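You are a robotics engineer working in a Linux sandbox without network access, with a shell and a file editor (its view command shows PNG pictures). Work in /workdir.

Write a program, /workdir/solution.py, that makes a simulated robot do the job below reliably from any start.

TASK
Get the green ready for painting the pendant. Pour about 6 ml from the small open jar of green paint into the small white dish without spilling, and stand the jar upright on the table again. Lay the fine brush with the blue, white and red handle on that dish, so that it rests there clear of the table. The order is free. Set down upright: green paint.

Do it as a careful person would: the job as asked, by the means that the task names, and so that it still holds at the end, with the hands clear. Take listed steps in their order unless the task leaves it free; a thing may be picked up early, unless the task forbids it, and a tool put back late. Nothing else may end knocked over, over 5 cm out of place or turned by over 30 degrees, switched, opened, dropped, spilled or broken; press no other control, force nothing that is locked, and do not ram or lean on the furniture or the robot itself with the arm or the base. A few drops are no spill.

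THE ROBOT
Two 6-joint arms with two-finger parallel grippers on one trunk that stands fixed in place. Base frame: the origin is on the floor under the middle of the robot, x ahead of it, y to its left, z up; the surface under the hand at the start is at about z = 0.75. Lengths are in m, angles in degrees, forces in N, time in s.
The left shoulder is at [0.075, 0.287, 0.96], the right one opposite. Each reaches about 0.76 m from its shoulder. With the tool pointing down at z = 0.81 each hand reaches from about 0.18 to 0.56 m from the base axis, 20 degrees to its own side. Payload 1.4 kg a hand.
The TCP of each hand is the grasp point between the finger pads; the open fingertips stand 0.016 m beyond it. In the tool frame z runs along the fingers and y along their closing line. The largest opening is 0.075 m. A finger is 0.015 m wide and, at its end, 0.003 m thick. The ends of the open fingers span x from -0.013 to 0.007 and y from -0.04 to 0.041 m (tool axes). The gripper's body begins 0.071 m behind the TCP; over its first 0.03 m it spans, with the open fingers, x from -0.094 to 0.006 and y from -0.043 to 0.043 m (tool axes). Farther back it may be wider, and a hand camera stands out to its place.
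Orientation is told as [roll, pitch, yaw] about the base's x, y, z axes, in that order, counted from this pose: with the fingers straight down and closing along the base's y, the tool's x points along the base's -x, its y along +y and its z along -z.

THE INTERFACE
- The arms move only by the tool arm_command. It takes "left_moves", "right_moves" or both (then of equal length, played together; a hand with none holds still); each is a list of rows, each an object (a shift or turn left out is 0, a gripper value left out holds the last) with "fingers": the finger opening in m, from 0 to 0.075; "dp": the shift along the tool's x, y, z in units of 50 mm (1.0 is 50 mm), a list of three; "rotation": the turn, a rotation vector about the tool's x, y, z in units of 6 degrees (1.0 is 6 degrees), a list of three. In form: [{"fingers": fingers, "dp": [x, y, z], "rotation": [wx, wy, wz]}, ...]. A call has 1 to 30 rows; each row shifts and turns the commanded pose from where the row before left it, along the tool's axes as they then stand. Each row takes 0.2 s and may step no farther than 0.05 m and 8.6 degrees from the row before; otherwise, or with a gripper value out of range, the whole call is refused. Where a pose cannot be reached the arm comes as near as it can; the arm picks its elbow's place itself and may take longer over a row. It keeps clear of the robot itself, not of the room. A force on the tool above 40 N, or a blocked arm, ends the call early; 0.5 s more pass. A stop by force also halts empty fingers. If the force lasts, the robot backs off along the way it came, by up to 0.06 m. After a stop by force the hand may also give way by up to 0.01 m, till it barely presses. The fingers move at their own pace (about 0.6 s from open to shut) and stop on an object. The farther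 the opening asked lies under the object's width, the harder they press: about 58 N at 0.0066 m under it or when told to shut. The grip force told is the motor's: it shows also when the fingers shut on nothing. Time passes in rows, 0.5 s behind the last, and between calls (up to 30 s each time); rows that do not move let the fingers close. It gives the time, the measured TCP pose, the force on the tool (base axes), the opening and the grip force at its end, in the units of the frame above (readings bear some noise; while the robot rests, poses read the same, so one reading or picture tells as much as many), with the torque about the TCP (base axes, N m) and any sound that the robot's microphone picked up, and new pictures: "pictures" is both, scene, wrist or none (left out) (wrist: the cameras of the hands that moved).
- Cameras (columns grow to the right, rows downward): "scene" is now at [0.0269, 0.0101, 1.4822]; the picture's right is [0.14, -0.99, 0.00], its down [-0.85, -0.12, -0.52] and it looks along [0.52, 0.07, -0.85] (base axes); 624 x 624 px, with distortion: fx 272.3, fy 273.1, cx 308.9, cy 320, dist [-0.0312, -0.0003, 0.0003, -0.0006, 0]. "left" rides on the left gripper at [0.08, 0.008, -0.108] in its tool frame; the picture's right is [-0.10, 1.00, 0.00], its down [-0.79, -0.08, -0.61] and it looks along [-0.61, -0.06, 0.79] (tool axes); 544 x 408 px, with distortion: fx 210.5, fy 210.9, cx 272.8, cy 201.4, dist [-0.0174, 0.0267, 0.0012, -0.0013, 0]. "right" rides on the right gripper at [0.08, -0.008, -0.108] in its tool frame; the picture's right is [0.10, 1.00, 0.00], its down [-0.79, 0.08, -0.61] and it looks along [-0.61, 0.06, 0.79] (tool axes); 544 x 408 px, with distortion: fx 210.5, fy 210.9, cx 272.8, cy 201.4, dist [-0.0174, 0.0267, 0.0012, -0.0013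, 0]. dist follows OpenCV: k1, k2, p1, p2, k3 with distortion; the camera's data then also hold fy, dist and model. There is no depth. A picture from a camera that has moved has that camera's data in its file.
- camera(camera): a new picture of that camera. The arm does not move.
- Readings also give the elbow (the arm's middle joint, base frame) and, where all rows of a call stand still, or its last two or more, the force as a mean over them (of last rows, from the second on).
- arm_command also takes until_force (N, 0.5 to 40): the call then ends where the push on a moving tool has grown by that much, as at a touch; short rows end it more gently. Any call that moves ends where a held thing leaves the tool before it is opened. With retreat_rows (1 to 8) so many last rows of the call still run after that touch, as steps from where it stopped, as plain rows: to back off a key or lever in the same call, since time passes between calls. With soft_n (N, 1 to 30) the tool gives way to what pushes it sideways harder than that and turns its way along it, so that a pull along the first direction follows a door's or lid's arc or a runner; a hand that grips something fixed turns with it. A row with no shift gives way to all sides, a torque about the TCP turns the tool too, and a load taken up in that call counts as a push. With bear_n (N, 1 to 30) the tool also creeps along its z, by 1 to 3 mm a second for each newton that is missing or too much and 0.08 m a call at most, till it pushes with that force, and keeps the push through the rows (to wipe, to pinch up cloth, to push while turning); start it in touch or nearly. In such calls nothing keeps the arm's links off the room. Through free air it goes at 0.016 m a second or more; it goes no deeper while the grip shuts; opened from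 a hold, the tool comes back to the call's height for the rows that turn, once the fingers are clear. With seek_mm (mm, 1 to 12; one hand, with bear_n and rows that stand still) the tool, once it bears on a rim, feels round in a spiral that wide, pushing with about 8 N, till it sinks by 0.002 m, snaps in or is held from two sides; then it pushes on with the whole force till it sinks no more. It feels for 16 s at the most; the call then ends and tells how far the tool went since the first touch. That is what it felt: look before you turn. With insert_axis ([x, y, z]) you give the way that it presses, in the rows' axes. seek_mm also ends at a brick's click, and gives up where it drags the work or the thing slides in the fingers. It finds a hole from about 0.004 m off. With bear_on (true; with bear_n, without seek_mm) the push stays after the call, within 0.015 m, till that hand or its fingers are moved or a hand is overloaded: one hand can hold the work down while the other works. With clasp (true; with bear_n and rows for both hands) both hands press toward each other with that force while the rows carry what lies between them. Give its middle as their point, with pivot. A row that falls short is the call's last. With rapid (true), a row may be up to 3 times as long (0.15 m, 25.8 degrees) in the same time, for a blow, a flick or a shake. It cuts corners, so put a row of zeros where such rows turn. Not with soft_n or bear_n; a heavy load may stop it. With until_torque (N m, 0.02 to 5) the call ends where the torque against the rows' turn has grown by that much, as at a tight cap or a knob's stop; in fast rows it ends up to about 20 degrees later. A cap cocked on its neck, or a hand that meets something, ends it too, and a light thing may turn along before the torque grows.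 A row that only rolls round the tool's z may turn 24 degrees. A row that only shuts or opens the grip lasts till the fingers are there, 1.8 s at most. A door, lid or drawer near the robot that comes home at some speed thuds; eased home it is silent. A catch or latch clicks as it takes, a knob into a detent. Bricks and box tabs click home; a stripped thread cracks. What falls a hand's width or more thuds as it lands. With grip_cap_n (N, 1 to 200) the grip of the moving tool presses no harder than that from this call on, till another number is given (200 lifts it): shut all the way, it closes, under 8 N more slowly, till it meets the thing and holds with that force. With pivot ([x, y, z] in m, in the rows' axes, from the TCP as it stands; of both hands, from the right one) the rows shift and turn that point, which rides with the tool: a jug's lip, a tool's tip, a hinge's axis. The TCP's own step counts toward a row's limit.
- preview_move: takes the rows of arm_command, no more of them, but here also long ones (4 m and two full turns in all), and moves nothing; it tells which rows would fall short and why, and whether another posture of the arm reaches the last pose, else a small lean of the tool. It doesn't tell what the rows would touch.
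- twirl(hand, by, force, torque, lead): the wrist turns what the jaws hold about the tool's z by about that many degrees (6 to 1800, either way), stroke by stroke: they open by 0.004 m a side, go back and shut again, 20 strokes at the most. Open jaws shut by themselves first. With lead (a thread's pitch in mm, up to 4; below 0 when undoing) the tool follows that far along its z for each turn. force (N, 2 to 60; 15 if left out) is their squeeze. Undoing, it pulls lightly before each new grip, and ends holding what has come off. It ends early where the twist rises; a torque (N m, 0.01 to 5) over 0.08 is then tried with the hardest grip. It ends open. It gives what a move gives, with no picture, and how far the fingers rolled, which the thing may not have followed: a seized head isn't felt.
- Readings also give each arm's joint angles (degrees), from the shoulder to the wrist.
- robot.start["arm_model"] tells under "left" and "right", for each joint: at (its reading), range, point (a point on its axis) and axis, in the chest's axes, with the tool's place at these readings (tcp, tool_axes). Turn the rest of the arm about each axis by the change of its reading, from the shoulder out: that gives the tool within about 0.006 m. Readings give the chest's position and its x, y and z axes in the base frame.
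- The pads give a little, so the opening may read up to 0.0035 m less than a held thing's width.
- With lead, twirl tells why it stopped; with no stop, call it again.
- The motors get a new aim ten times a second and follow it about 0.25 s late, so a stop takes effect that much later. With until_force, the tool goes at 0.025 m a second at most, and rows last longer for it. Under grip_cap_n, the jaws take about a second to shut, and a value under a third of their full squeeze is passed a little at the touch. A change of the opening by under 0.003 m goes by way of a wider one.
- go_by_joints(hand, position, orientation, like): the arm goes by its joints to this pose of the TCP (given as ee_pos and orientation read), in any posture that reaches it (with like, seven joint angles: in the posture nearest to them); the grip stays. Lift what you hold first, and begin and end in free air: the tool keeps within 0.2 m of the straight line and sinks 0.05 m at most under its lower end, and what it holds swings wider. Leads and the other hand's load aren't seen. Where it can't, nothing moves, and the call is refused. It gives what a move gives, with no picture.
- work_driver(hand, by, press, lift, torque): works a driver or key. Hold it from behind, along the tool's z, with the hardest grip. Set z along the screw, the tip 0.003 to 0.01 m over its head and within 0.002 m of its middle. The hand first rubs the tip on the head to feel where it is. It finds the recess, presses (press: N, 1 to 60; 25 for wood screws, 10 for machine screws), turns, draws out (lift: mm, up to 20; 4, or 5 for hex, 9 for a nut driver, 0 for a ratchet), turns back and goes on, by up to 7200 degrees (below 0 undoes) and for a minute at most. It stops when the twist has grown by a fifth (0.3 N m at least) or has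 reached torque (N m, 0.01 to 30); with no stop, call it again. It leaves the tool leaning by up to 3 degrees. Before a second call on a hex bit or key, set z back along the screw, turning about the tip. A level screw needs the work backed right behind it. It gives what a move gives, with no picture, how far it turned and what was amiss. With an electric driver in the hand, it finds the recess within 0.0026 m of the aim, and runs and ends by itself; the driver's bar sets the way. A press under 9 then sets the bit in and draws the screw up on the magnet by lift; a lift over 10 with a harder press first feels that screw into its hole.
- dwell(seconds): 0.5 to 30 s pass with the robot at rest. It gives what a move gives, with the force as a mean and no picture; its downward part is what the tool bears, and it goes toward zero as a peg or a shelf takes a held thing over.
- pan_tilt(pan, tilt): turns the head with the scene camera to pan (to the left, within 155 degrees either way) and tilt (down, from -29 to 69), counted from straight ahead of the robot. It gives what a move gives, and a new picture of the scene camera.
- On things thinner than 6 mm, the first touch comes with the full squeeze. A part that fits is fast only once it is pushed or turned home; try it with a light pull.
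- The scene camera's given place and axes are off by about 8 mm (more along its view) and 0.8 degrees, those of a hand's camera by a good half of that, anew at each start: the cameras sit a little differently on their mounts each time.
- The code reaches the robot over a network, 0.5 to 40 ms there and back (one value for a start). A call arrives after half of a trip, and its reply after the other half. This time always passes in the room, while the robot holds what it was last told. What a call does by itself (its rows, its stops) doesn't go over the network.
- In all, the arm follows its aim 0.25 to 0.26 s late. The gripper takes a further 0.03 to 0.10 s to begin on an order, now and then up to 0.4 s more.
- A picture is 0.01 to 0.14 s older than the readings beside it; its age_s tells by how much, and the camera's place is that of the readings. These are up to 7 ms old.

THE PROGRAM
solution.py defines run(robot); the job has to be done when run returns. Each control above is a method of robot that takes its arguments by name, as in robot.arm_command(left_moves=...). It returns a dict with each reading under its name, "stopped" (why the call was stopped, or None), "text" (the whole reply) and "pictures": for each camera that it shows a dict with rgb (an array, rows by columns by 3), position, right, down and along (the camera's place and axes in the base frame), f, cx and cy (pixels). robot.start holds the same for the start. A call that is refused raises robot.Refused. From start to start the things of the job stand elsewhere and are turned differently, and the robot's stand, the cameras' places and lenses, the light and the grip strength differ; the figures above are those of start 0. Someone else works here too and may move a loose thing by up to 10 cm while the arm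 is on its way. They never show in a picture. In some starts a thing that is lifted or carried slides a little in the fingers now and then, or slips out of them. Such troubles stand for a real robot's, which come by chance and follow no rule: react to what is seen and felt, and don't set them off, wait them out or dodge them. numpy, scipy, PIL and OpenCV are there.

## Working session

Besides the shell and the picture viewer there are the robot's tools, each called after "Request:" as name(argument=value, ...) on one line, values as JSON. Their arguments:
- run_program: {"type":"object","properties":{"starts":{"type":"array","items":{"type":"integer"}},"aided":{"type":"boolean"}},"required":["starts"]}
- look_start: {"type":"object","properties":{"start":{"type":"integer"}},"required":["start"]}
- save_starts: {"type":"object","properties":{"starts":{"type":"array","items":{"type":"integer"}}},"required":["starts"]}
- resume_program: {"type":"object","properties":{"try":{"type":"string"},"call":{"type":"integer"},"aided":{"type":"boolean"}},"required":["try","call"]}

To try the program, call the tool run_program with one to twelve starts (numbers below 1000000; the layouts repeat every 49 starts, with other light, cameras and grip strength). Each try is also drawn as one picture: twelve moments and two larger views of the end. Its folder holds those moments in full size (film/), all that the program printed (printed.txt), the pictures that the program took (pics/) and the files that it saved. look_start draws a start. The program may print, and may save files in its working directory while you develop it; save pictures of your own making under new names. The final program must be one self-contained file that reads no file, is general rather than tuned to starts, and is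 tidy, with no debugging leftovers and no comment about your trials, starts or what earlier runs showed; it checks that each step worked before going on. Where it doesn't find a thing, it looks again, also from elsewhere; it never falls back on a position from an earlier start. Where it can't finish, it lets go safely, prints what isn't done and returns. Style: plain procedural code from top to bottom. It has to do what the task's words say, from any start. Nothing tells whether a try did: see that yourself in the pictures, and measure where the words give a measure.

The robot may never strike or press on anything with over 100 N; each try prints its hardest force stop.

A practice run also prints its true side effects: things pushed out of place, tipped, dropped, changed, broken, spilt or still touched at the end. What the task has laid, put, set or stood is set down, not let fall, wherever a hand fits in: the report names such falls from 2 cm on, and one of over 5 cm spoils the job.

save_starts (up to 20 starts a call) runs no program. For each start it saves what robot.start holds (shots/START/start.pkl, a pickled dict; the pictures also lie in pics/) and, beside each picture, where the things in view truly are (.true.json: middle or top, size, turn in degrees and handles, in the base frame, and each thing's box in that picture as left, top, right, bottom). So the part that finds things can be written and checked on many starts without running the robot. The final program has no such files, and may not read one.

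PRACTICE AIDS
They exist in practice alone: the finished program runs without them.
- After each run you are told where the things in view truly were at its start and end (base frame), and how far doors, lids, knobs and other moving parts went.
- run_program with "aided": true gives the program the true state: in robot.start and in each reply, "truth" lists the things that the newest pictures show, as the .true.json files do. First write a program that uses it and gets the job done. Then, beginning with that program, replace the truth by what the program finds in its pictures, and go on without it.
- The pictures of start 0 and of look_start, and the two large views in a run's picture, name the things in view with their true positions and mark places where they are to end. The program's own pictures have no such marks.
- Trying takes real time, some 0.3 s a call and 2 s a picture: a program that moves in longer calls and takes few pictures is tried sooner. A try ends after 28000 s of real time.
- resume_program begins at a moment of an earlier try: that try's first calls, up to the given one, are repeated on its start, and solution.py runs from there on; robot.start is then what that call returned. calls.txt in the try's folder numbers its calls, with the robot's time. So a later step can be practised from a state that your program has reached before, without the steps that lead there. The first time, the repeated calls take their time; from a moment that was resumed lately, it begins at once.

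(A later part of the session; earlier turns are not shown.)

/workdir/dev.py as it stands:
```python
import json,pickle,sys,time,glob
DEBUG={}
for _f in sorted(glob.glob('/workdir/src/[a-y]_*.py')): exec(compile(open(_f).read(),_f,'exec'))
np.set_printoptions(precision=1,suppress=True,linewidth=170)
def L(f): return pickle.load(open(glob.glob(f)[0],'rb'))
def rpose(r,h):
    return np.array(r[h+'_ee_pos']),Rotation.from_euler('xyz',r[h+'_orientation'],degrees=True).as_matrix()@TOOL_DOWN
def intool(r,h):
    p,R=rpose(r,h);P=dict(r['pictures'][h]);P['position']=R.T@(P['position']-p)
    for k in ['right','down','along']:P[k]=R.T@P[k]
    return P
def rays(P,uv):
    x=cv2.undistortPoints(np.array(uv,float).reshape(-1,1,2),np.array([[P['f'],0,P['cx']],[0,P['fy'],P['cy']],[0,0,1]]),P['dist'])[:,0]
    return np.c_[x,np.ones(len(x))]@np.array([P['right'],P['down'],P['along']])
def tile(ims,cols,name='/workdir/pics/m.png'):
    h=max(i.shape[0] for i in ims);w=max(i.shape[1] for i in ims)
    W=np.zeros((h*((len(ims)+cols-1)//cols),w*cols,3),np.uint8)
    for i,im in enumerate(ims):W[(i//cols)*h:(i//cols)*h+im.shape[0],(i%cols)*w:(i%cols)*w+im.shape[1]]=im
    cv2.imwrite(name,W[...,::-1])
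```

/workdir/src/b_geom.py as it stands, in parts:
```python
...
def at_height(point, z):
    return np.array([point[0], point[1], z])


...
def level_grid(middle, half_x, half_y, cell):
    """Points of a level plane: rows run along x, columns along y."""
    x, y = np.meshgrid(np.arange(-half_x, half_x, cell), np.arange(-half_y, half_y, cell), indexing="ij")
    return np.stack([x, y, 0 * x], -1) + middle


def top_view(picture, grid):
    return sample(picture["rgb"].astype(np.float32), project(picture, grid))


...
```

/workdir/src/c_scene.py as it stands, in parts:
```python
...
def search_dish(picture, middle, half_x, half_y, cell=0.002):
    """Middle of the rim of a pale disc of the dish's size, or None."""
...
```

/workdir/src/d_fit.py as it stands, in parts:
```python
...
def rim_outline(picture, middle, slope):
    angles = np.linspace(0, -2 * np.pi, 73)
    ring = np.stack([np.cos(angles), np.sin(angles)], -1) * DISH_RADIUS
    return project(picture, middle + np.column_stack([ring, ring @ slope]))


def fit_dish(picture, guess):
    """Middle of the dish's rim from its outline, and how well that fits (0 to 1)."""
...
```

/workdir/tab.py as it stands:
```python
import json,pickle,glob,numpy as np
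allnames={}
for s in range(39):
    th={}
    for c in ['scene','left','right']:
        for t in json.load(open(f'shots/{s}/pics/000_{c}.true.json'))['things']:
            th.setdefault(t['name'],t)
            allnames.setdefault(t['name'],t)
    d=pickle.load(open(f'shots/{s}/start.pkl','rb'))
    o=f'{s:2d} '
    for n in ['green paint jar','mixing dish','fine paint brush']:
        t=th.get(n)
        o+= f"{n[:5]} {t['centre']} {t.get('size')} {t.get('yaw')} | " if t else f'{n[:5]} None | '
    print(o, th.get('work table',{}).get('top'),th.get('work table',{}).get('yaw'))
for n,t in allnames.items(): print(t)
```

```bash
cd /workdir; cut -c1-230 runs/012_start8/log.txt | head -50; python tab.py | cut -c1-260 | sed 's/\[0.031, 0.031, 0.037\]//; s/\[0.088, 0.086, 0.026\]//; s/\[0.19, 0.005, 0.005\]//' | head -39
```

```text
t=2.3 left cmd [0.36 0.42 1.02] [  0. -50.   0.] err [-1.1  1.  -1.7] [-0.2  0.8  0.5] F [0.0, -0.3, 0.8] w 0.0751 0.0 q [-30.9, -19.8, 0.0, 122.6, 32.2, 67.2, -20.9] None
t=3.5 left cmd [0.36 0.42 1.02] [  0. -50.   0.] err [-0.5  0.4 -0.7] [-0.1  0.1  0.1] F [0.8, -0.4, 1.6] w 0.0295 0.1 q [-30.9, -20.2, 0.0, 123.0, 31.7, 67.0, -21.0] None
t=5.8 right cmd [ 0.36 -0.42  1.02] [  0. -50.   0.] err [-0.2 -0.5  1.4] [-0.3  0.4  0.1] F [0.3, -0.3, 0.9] w 0.0748 0.0 q [-30.8, -20.0, 0.0, 122.3, 32.3, 67.1, -21.4] None
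t=6.9 right cmd [ 0.36 -0.42  1.02] [  0. -50.   0.] err [-0.2 -0.9  1.1] [-0.3  0.3  0.1] F [3.2, -0.8, 1.9] w 0.0304 0.0 q [-30.9, -20.0, 0.0, 122.4, 32.2, 67.0, -21.4] None
t=11.2 right cmd [ 0.52   -0.13    0.8382] [  0. -70.  20.] err [-2.  -2.1  2.1] [-0.   0.3  0.1] F [-4.6, -2.6, 2.2] w 0.0596 0.0 q [20.1, 31.1, 0.0, 133.9, -54.6, 90.0, 0.1] None
t=12.3 right cmd [ 0.52   -0.13    0.8322] [  0. -70.  20.] err [-1.4 -1.5  0.9] [-0.2  0.7  0.1] F [-2.6, -1.9, 2.7] w 0.0596 0.0 q [20.2, 32.6, 0.0, 133.6, -55.5, 90.0, 0.1] None
   cam z 0.7964 tip z 0.8209
t=13.4 right cmd [ 0.52   -0.13    0.8262] [  0. -70.  20.] err [-1.2 -0.7  2.4] [-0.   0.3  0.2] F [-2.2, -1.5, 2.1] w 0.0596 0.0 q [20.3, 33.8, 0.0, 133.6, -57.1, 90.2, 0.1] None
   cam z 0.7910 tip z 0.8165
t=14.5 right cmd [ 0.52   -0.13    0.8202] [  0. -70.  20.] err [-1.4 -0.2  2.3] [-0.1  0.3  0.2] F [-0.9, -1.2, 2.2] w 0.0596 0.1 q [20.4, 35.2, 0.0, 133.6, -58.5, 90.3, 0.1] None
   cam z 0.7849 tip z 0.8104
t=15.7 right cmd [ 0.52   -0.13    0.8142] [  0. -70.  20.] err [-2.6  0.   0.7] [-0.2  0.6  0.1] F [-2.5, -0.5, 2.3] w 0.0596 0.1 q [20.5, 36.7, 0.0, 133.5, -59.6, 90.3, 0.1] None
   cam z 0.7780 tip z 0.8027
t=16.8 right cmd [ 0.52   -0.13    0.8082] [  0. -70.  20.] err [-2.3  0.2  0.6] [-0.2  0.5  0.1] F [-2.1, -1.5, 2.3] w 0.0596 0.1 q [20.5, 38.1, 0.0, 133.3, -60.9, 90.4, 0.1] None
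   cam z 0.7717 tip z 0.7966
t=17.9 right cmd [ 0.52   -0.13    0.8022] [  0. -70.  20.] err [-2.2 -0.1  3.7] [-0.2  0.5  0.1] F [-5.0, -1.7, 8.4] w 0.0596 0.0 q [20.5, 38.8, 0.0, 133.3, -61.6, 90.3, 0.1] None
   cam z 0.7688 tip z 0.7937
t=19.0 right cmd [ 0.52   -0.13    0.7962] [  0. -70.  20.] err [-2.3 -0.1  9.2] [-0.2  0.5  0.1] F [-7.6, -3.0, 15.3] w 0.0596 0.0 q [20.5, 39.0, 0.0, 133.3, -61.7, 90.3, 0.1] None
   cam z 0.7683 tip z 0.7932
t=20.1 right cmd [ 0.52   -0.13    0.7902] [  0. -70.  20.] err [-2.1 -0.8 14.4] [-0.2  0.5  0.1] F [-10.0, -3.3, 21.6] w 0.0596 0.1 q [20.4, 39.1, 0.0, 133.2, -61.8, 90.3, 0.1] None
   cam z 0.7675 tip z 0.7924
t=21.2 right cmd [ 0.52   -0.13    0.7842] [  0. -70.  20.] err [-1.8 -0.8 19.7] [-0.3  0.5  0. ] F [-12.7, -5.2, 30.6] w 0.0596 0.0 q [20.4, 39.3, 0.0, 133.2, -61.9, 90.3, 0.1] None
   cam z 0.7670 tip z 0.7917
t=22.2 right cmd [ 0.52   -0.13    0.8442] [  0. -70.  20.] err [ 0.  -1.8 -5.6] [-0.3  0.9 -0. ] F [-1.3, 0.9, -4.8] w 0.0596 0.0 q [20.1, 31.3, 0.0, 133.0, -53.3, 90.1, 0.1] None
t=23.3 right cmd [ 0.52   -0.13    0.8036] [  0. -55.  20.] err [ 0.3 -1.   3. ] [ 0.2 -0.5 -0. ] F [-3.4, -0.3, 3.5] w 0.0596 0.1 q [20.2, 33.4, 0.0, 123.3, -32.1, 90.1, 0.1] None
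t=24.4 right cmd [ 0.52   -0.13    0.7976] [  0. -55.  20.] err [-1.5 -1.1 -0.1] [-0.   0.2  0.1] F [-2.2, -1.4, 1.3] w 0.0596 0.0 q [20.3, 34.8, 0.0, 123.3, -32.8, 90.1, 0.2] None
   cam z 0.7944 tip z 0.7826
t=25.5 right cmd [ 0.52   -0.13    0.7916] [  0. -55.  20.] err [-0.5 -0.8  2.1] [ 0.   0.1 -0. ] F [-4.0, -0.8, 1.4] w 0.0596 0.0 q [20.2, 35.6, 0.0, 123.2, -33.8, 90.1, 0.2] None
   cam z 0.7903 tip z 0.7788
t=26.6 right cmd [ 0.52   -0.13    0.7856] [  0. -55.  20.] err [-0.8 -0.5  2.2] [-0.   0.3  0.1] F [-1.7, -0.6, 2.0] w 0.0596 0.1 q [20.3, 36.7, 0.0, 123.1, -34.5, 90.1, 0.2] None
   cam z 0.7849 tip z 0.7728
t=27.8 right cmd [ 0.52   -0.13    0.7796] [  0. -55.  20.] err [ 0.  -0.3  3.5] [0.1 0.  0.1] F [-1.2, -0.2, 1.6] w 0.0596 0.0 q [20.3, 37.8, 0.0, 123.1, -35.9, 90.1, 0.2] None
   cam z 0.7795 tip z 0.7682
t=28.9 right cmd [ 0.52   -0.13    0.7736] [  0. -55.  20.] err [-0.9 -0.6  2.1] [0.  0.3 0.2] F [-3.1, -0.4, 1.8] w 0.0596 0.0 q [20.3, 39.0, 0.0, 123.1, -36.7, 90.1, 0.2] None
   cam z 0.7728 tip z 0.7607
t=30.0 right cmd [ 0.52   -0.13    0.7676] [  0. -55.  20.] err [0.  0.2 7.3] [ 0.2 -0.   0.1] F [-5.5, -2.3, 6.2] w 0.0596 0.0 q [20.3, 39.4, 0.0, 123.1, -37.6, 90.0, 0.2] None
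   cam z 0.7711 tip z 0.7600
t=31.1 right cmd [ 0.52   -0.13    0.7616] [  0. -55.  20.] err [ 0.9  0.9 12.6] [ 0.4 -0.4  0.2] F [-6.9, -3.0, 9.3] w 0.0599 0.2 q [20.3, 39.8, 0.0, 123.1, -38.4, 89.9, 0.2] None
   cam z 0.7694 tip z 0.7594
t=32.2 right cmd [ 0.52   -0.13    0.7556] [  0. -55.  20.] err [ 1.9  1.1 18. ] [ 0.6 -0.7  0.4] F [-10.0, -3.0, 14.5] w 0.0599 0.0 q [20.2, 40.1, 0.0, 123.1, -39.2, 89.7, 0.2] None
   cam z 0.7679 tip z 0.7588
t=33.2 right cmd [ 0.52   -0.13    0.7496] [  0. -55.  20.] err [ 2.9  0.9 25.6] [ 0.8 -1.   0.4] F [-0.1, -0.5, 1.0] w 0.0595 0.1 q [20.1, 39.9, 0.0, 123.1, -39.2, 89.6, 0.2] stopped in row 3 (right hand): the force on the tool p
   cam z 0.7688 tip z 0.7605
t=34.1 right cmd [ 0.52   -0.13    0.8096] [  0. -55.  20.] err [-1.3 -1.7 17.1] [ 0.5 -0.1  0.3] F [2.1, 1.3, -3.9] w 0.0595 0.1 q [20.0, 29.6, 0.0, 123.0, -27.8, 89.5, 0.1] None
t=37.8 right cmd [ 0.268  -0.078   0.8525] [ 0.  0. 91.] err [-1.7 -3.4 21.1] [ 0.9 -0.8 -0.3] F [-3.1, -6.2, -0.8] w 0.0595 0.0 q [52.0, 16.8, 0.0, 109.9, 52.2, 90.1, -38.8] None
t=38.8 right cmd [ 0.268  -0.078   0.7975] [ 0.  0. 91.] err [ 1.3  0.7 25.8] [ 1.4 -1.3 -0.1] F [-0.4, 0.2, 2.2] w 0.0595 0.0 q [52.0, 22.3, 0.0, 115.0, 40.8, 90.1, -38.9] None
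t=39.5 right cmd [ 0.268  -0.078   0.7865] [ 0.  0. 91.] err [ 0.7 -0.1 26. ] [ 1.3 -1.2  0.3] F [1.8, 0.6, 2.3] w 0.0297 0.0 q [52.0, 23.6, 0.0, 116.2, 38.4, 90.1, -39.3] None
t=40.6 right cmd [ 0.268  -0.078   0.7825] [ 0.  0. 91.] err [ 1.6 -0.2 25.4] [ 1.4 -1.3  0.2] F [-0.2, 0.8, 2.3] w 0.0297 0.1 q [52.0, 24.2, 0.0, 116.4, 37.4, 90.1, -39.2] None
t=41.7 right cmd [ 0.268  -0.078   0.7785] [ 0.  0. 91.] err [ 1.8  0.1 25. ] [ 1.4 -1.3  0.2] F [0.1, 0.7, 1.2] w 0.0297 0.0 q [51.9, 25.0, 0.0, 116.6, 36.6, 90.1, -39.3] None
t=42.9 right cmd [ 0.268  -0.078   0.7745] [ 0.  0. 91.] err [ 2.2  0.6 24. ] [ 1.3 -1.2  0.2] F [0.0, 0.8, 1.6] w 0.0297 0.0 q [51.9, 25.7, 0.0, 116.8, 35.6, 90.1, -39.2] None
 0 green [0.511, -0.175, 0.768]  130.0 | mixin [0.468, 0.062, 0.763]  -158.0 | fine  [0.482, -0.114, 0.753]  180.0 |  [0.765, -0.05, 0.75] -90.0
 1 green [0.684, -0.081, 0.768]  -50.0 | mixin [0.493, 0.167, 0.763]  -3.0 | fine  [0.336, -0.071, 0.753]  -138.0 |  [0.765, 0.0, 0.75] -90.0
 2 green [0.434, -0.13, 0.768]  75.0 | mixin [0.409, 0.089, 0.763]  -111.0 | fine  [0.263, -0.183, 0.753]  -51.0 |  [0.715, 0.0, 0.75] -90.0
 3 green [0.662, -0.027, 0.768]  26.0 | mixin [0.522, 0.119, 0.763]  -162.0 | fine  [0.436, -0.137, 0.753]  2.0 |  [0.715, 0.0, 0.75] -90.0
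 4 green [0.576, -0.01, 0.768]  -140.0 | mixin [0.498, 0.121, 0.763]  148.0 | fine  [0.437, -0.175, 0.753]  15.0 |  [0.715, 0.0, 0.75] -90.0
 5 green [0.622, 0.018, 0.768]  18.0 | mixin [0.338, -0.053, 0.763]  -172.0 | fine  [0.469, -0.142, 0.753]  -68.0 |  [0.715, 0.0, 0.75] -90.0
 6 green [0.586, 0.021, 0.768]  -28.0 | mixin [0.36, 0.186, 0.763]  68.0 | fine  [0.298, -0.121, 0.753]  68.0 |  [0.665, 0.0, 0.75] -90.0
 7 green [0.518, -0.204, 0.768]  60.0 | mixin [0.542, 0.057, 0.763]  160.0 | fine  [0.336, -0.146, 0.753]  173.0 |  [0.765, -0.05, 0.75] -90.0
 8 green [0.712, 0.004, 0.768]  97.0 | mixin [0.294, 0.132, 0.763]  -111.0 | fine  [0.268, -0.078, 0.753]  91.0 |  [0.765, 0.05, 0.75] -90.0
 9 green [0.679, -0.05, 0.768]  110.0 | mixin [0.379, 0.143, 0.763]  48.0 | fine  [0.285, -0.188, 0.753]  137.0 |  [0.715, 0.05, 0.75] -90.0
10 green [0.603, 0.02, 0.768]  57.0 | mixin [0.438, 0.088, 0.763]  -9.0 | fine  [0.45, -0.156, 0.753]  142.0 |  [0.765, -0.05, 0.75] -90.0
11 green [0.443, -0.08, 0.768]  -114.0 | mixin [0.375, 0.074, 0.763]  171.0 | fine  [0.351, -0.169, 0.753]  -66.0 |  [0.715, 0.0, 0.75] -90.0
12 green [0.523, 0.023, 0.768]  -44.0 | mixin [0.32, 0.11, 0.763]  110.0 | fine  [0.207, -0.196, 0.753]  58.0 |  [0.665, 0.0, 0.75] -90.0
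13 green [0.44, -0.045, 0.768]  -95.0 | mixin [0.413, 0.156, 0.763]  29.0 | fine  [0.246, -0.052, 0.753]  77.0 |  [0.715, 0.0, 0.75] -90.0
14 green [0.418, -0.074, 0.768]  168.0 | mixin [0.362, 0.174, 0.763]  -21.0 | fine  [0.213, -0.142, 0.753]  -53.0 |  [0.715, 0.0, 0.75] -90.0
15 green [0.598, 0.111, 0.768]  62.0 | mixin [0.416, 0.124, 0.763]  84.0 | fine  [0.396, -0.103, 0.753]  68.0 |  [0.715, 0.05, 0.75] -90.0
16 green [0.679, 0.03, 0.768]  -176.0 | mixin [0.299, 0.076, 0.763]  -99.0 | fine  [0.374, -0.081, 0.753]  -127.0 |  [0.765, 0.05, 0.75] -90.0
17 green [0.632, 0.036, 0.768]  -93.0 | mixin [0.255, 0.1, 0.763]  154.0 | fine  [0.285, -0.09, 0.753]  134.0 |  [0.715, 0.1, 0.75] -90.0
18 green [0.457, -0.13, 0.768]  -132.0 | mixin [0.47, 0.128, 0.763]  -78.0 | fine  [0.371, 0.041, 0.753]  110.0 |  [0.715, 0.0, 0.75] -90.0
19 green [0.65, 0.075, 0.768]  -17.0 | mixin [0.308, 0.102, 0.763]  117.0 | fine  [0.204, -0.109, 0.753]  78.0 |  [0.715, 0.05, 0.75] -90.0
20 green [0.635, 0.009, 0.768]  -28.0 | mixin [0.335, 0.137, 0.763]  -37.0 | fine  [0.281, -0.086, 0.753]  -2.0 |  [0.715, 0.05, 0.75] -90.0
21 green [0.654, -0.093, 0.768]  28.0 | mixin [0.39, 0.247, 0.763]  88.0 | fine  [0.312, -0.143, 0.753]  -38.0 |  [0.765, 0.05, 0.75] -90.0
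22 green [0.417, -0.203, 0.768]  49.0 | mixin [0.315, 0.028, 0.763]  -95.0 | fine  [0.292, -0.174, 0.753]  39.0 |  [0.665, -0.05, 0.75] -90.0
23 green [0.44, -0.143, 0.768]  100.0 | mixin [0.35, 0.08, 0.763]  129.0 | fine  [0.219, -0.102, 0.753]  -98.0 |  [0.715, 0.0, 0.75] -90.0
24 green [0.42, -0.121, 0.768]  -162.0 | mixin [0.251, 0.118, 0.763]  -76.0 | fine  [0.217, -0.104, 0.753]  -141.0 |  [0.665, 0.0, 0.75] -90.0
25 green [0.573, -0.053, 0.768]  20.0 | mixin [0.298, 0.081, 0.763]  -161.0 | fine  [0.246, -0.219, 0.753]  37.0 |  [0.665, -0.05, 0.75] -90.0
26 green [0.671, 0.007, 0.768]  -24.0 | mixin [0.325, 0.053, 0.763]  -35.0 | fine  [0.375, -0.165, 0.753]  -19.0 |  [0.765, 0.0, 0.75] -90.0
27 green [0.64, -0.035, 0.768]  -36.0 | mixin [0.253, 0.115, 0.763]  134.0 | fine  [0.252, -0.117, 0.753]  42.0 |  [0.715, 0.05, 0.75] -90.0
28 green [0.627, -0.052, 0.768]  79.0 | mixin [0.247, 0.086, 0.763]  -127.0 | fine  [0.295, -0.157, 0.753]  107.0 |  [0.715, 0.0, 0.75] -90.0
29 green [0.563, -0.241, 0.768]  -22.0 | mixin [0.48, 0.071, 0.763]  158.0 | fine  [0.321, -0.148, 0.753]  -115.0 |  [0.765, -0.05, 0.75] -90.0
30 green [0.667, -0.113, 0.768]  -101.0 | mixin [0.462, -0.022, 0.763]  163.0 | fine  [0.293, -0.089, 0.753]  -36.0 |  [0.765, 0.0, 0.75] -90.0
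31 green [0.575, -0.191, 0.768]  -164.0 | mixin [0.35, 0.178, 0.763]  15.0 | fine  [0.241, -0.149, 0.753]  -117.0 |  [0.715, 0.0, 0.75] -90.0
32 green [0.573, 0.018, 0.768]  -119.0 | mixin [0.406, -0.029, 0.763]  83.0 | fine  [0.242, -0.04, 0.753]  -175.0 |  [0.715, -0.05, 0.75] -90.0
33 green [0.585, 0.023, 0.768]  157.0 | mixin [0.342, 0.09, 0.763]  156.0 | fine  [0.473, -0.077, 0.753]  102.0 |  [0.765, -0.05, 0.75] -90.0
34 green [0.574, -0.035, 0.768]  45.0 | mixin [0.361, 0.124, 0.763]  131.0 | fine  [0.319, -0.222, 0.753]  -112.0 |  [0.715, 0.0, 0.75] -90.0
35 green [0.547, -0.083, 0.768]  78.0 | mixin [0.41, 0.106, 0.763]  -169.0 | fine  [0.313, -0.084, 0.753]  -66.0 |  [0.815, 0.0, 0.75] -90.0
36 green [0.665, 0.016, 0.768]  29.0 | mixin [0.403, 0.083, 0.763]  -64.0 | fine  [0.272, -0.074, 0.753]  162.0 |  [0.715, 0.0, 0.75] -90.0
37 green [0.553, 0.028, 0.768]  98.0 | mixin [0.257, 0.117, 0.763]  175.0 | fine  [0.24, -0.191, 0.753]  46.0 |  [0.715, 0.0, 0.75] -90.0
38 green [0.593, -0.175, 0.768]  -44.0 | mixin [0.326, 0.074, 0.763]  138.0 | fine  [0.218, -0.12, 0.753]  102.0 |  [0.665, -0.05, 0.75] -90.0
```

```bash
cd /workdir; python - <<'E'
exec(open('dev.py').read())
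r=L('runs/012_start8/r*_scene.pkl');P=r['pictures']['scene']
g=level_grid(np.array([0.6,0,0.75]),0.45,0.65,0.001)
im=top_view(P,g)[::-1,::-1].astype(np.uint8)
cv2.imwrite('pics/m.png',im[...,::-1])
for t in r['truth']: print(t['name'],t.get('centre',t.get('top')),t['size'],t.get('foot_top_z'))
E
```

```text
green paint jar [0.712, 0.004, 0.768] [0.031, 0.031, 0.037] [0.75, 0.787]
mixing dish [0.294, 0.132, 0.763] [0.088, 0.086, 0.026] [0.75, 0.776]
work table [0.765, 0.05, 0.75] [1.44, 0.59] None
fine paint brush [0.268, -0.078, 0.753] [0.19, 0.005, 0.005] [0.75, 0.755]
flat paint brush [0.505, 0.385, 0.754] [0.18, 0.009, 0.007] [0.75, 0.757]Traceback (most recent call last):
  File "<stdin>", line 6, in <module>
KeyError: 'size'
```

View /workdir/pics/m.png

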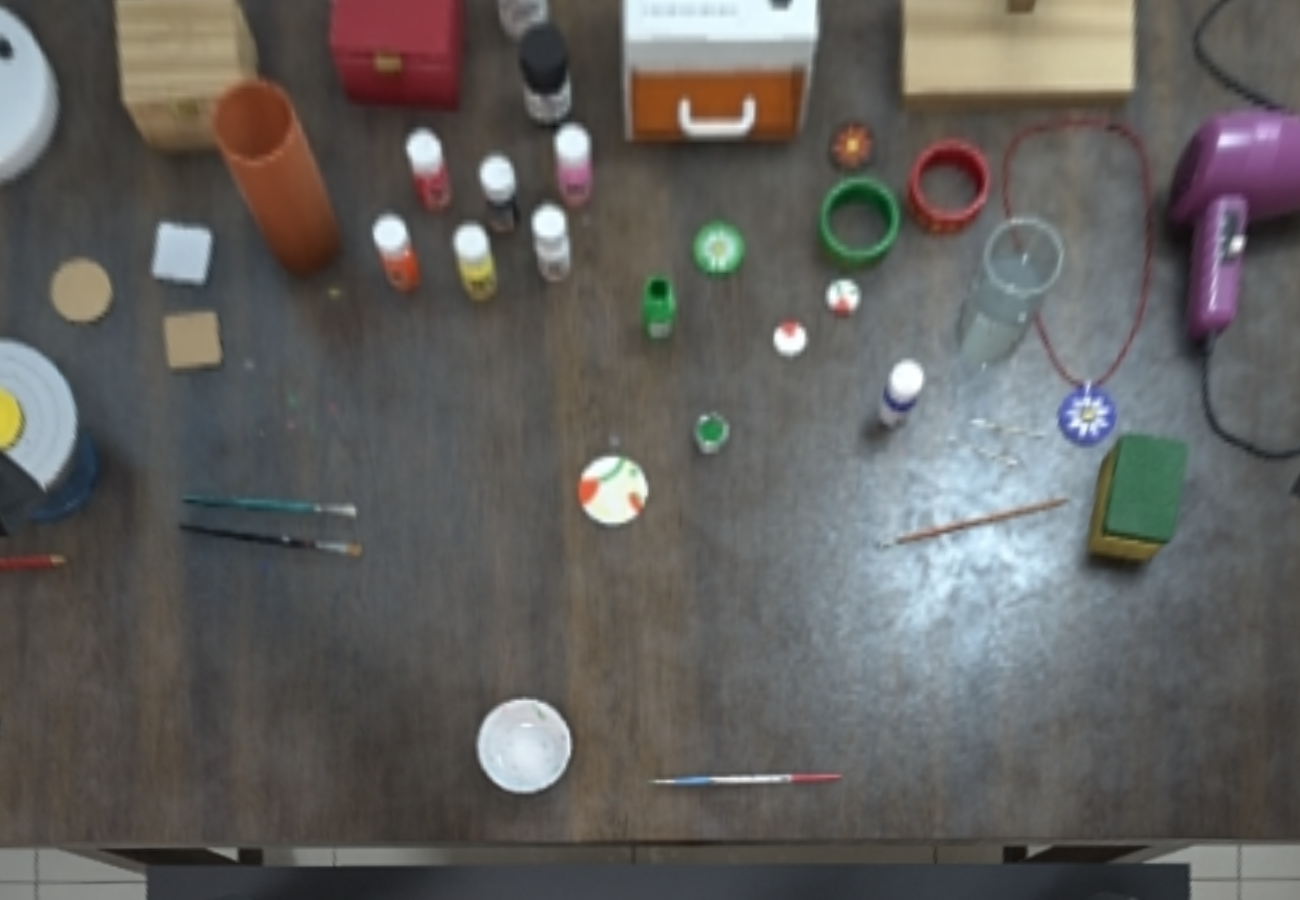

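```bash
cd /workdir; df -h . | tail -1; nproc; ls runs/012_start8/pics | head -8; head -5 runs/012_start8/calls.txt | cut -c1-200
python - <<'E'
exec(open('dev.py').read())
ims=[]
for f in ['009_start11/r01*','009_start11/r02*','009_start11/r03*','009_start11/r43*','009_start11/r44*','004_start11/r02*','012_start8/r09*','012_start8/r15*','012_start8/r17*']:
    r=L('runs/'+f);h=[k for k in r['pictures'] if k!='scene'][0];P=r['pictures'][h]
    D=[t for t in r['truth'] if t['name']=='mixing dish'][0]['centre'];D=at_height(D,RIM_Z)
    t0=time.time();g=search_dish(P,D,0.14,0.14);sc=DEBUG['dish'][0].max()
    im=P['rgb'].copy()
    if g is not None:
        m,q=fit_dish(P,g);print(f,'%.2f'%sc,(g-D)*1000,(m-D)*1000,'%.2f'%q,np.degrees(DEBUG['slope']),'%.2f'%(time.time()-t0))
        cv2.polylines(im,[np.round(rim_outline(P,m,DEBUG['slope'])*16).astype(np.int32)],True,(255,0,0),1,cv2.LINE_AA,4)
    else: print(f,sc)
    ims.append(im[::-1,::-1])
tile(ims,3)
E
```

```text
/dev/vda        252G  1.9G   80G   3% /
2
000_left.json
000_left.png
000_right.json
000_right.png
000_scene.json
000_scene.png
001_left.json
001_left.png
1 2.3 s arm_command
2 3.5 s arm_command
3 5.8 s arm_command
4 6.9 s arm_command
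5 8.0 s pan_tilt
009_start11/r01* 0.79 [ 0. -4.  0.] [ 0.1 -3.   0.1] 0.89 [ 0.5 -1.7] 0.08
009_start11/r02* 0.79 [ 0. -4.  0.] [ 0.7 -3.5  0.3] 0.88 [ 0.  -2.5] 0.07
009_start11/r03* 0.13723312
009_start11/r43* 0.11480828
009_start11/r44* 0.77 [ 0. -4.  0.] [ 0.3 -3.2 -0. ] 0.84 [-0.4 -2.8] 0.08
004_start11/r02* 0.60 [-2. -6.  0.] [-2.5 -6.8 -2.4] 0.74 [-0.2 -1.9] 0.08
012_start8/r09* 0.70 [ 0. 24.  0.] [-2.9 16.8 10.5] 0.94 [0.  3.5] 0.09
012_start8/r15* 0.40 [-4. 22.  0.] [-2.8 16.8  8.1] 0.71 [-0.4  3.6] 0.08
012_start8/r17* 0.64 [-6. 28.  0.] [-3.1 22.2 11.2] 0.87 [-0.6  3. ] 0.08
```

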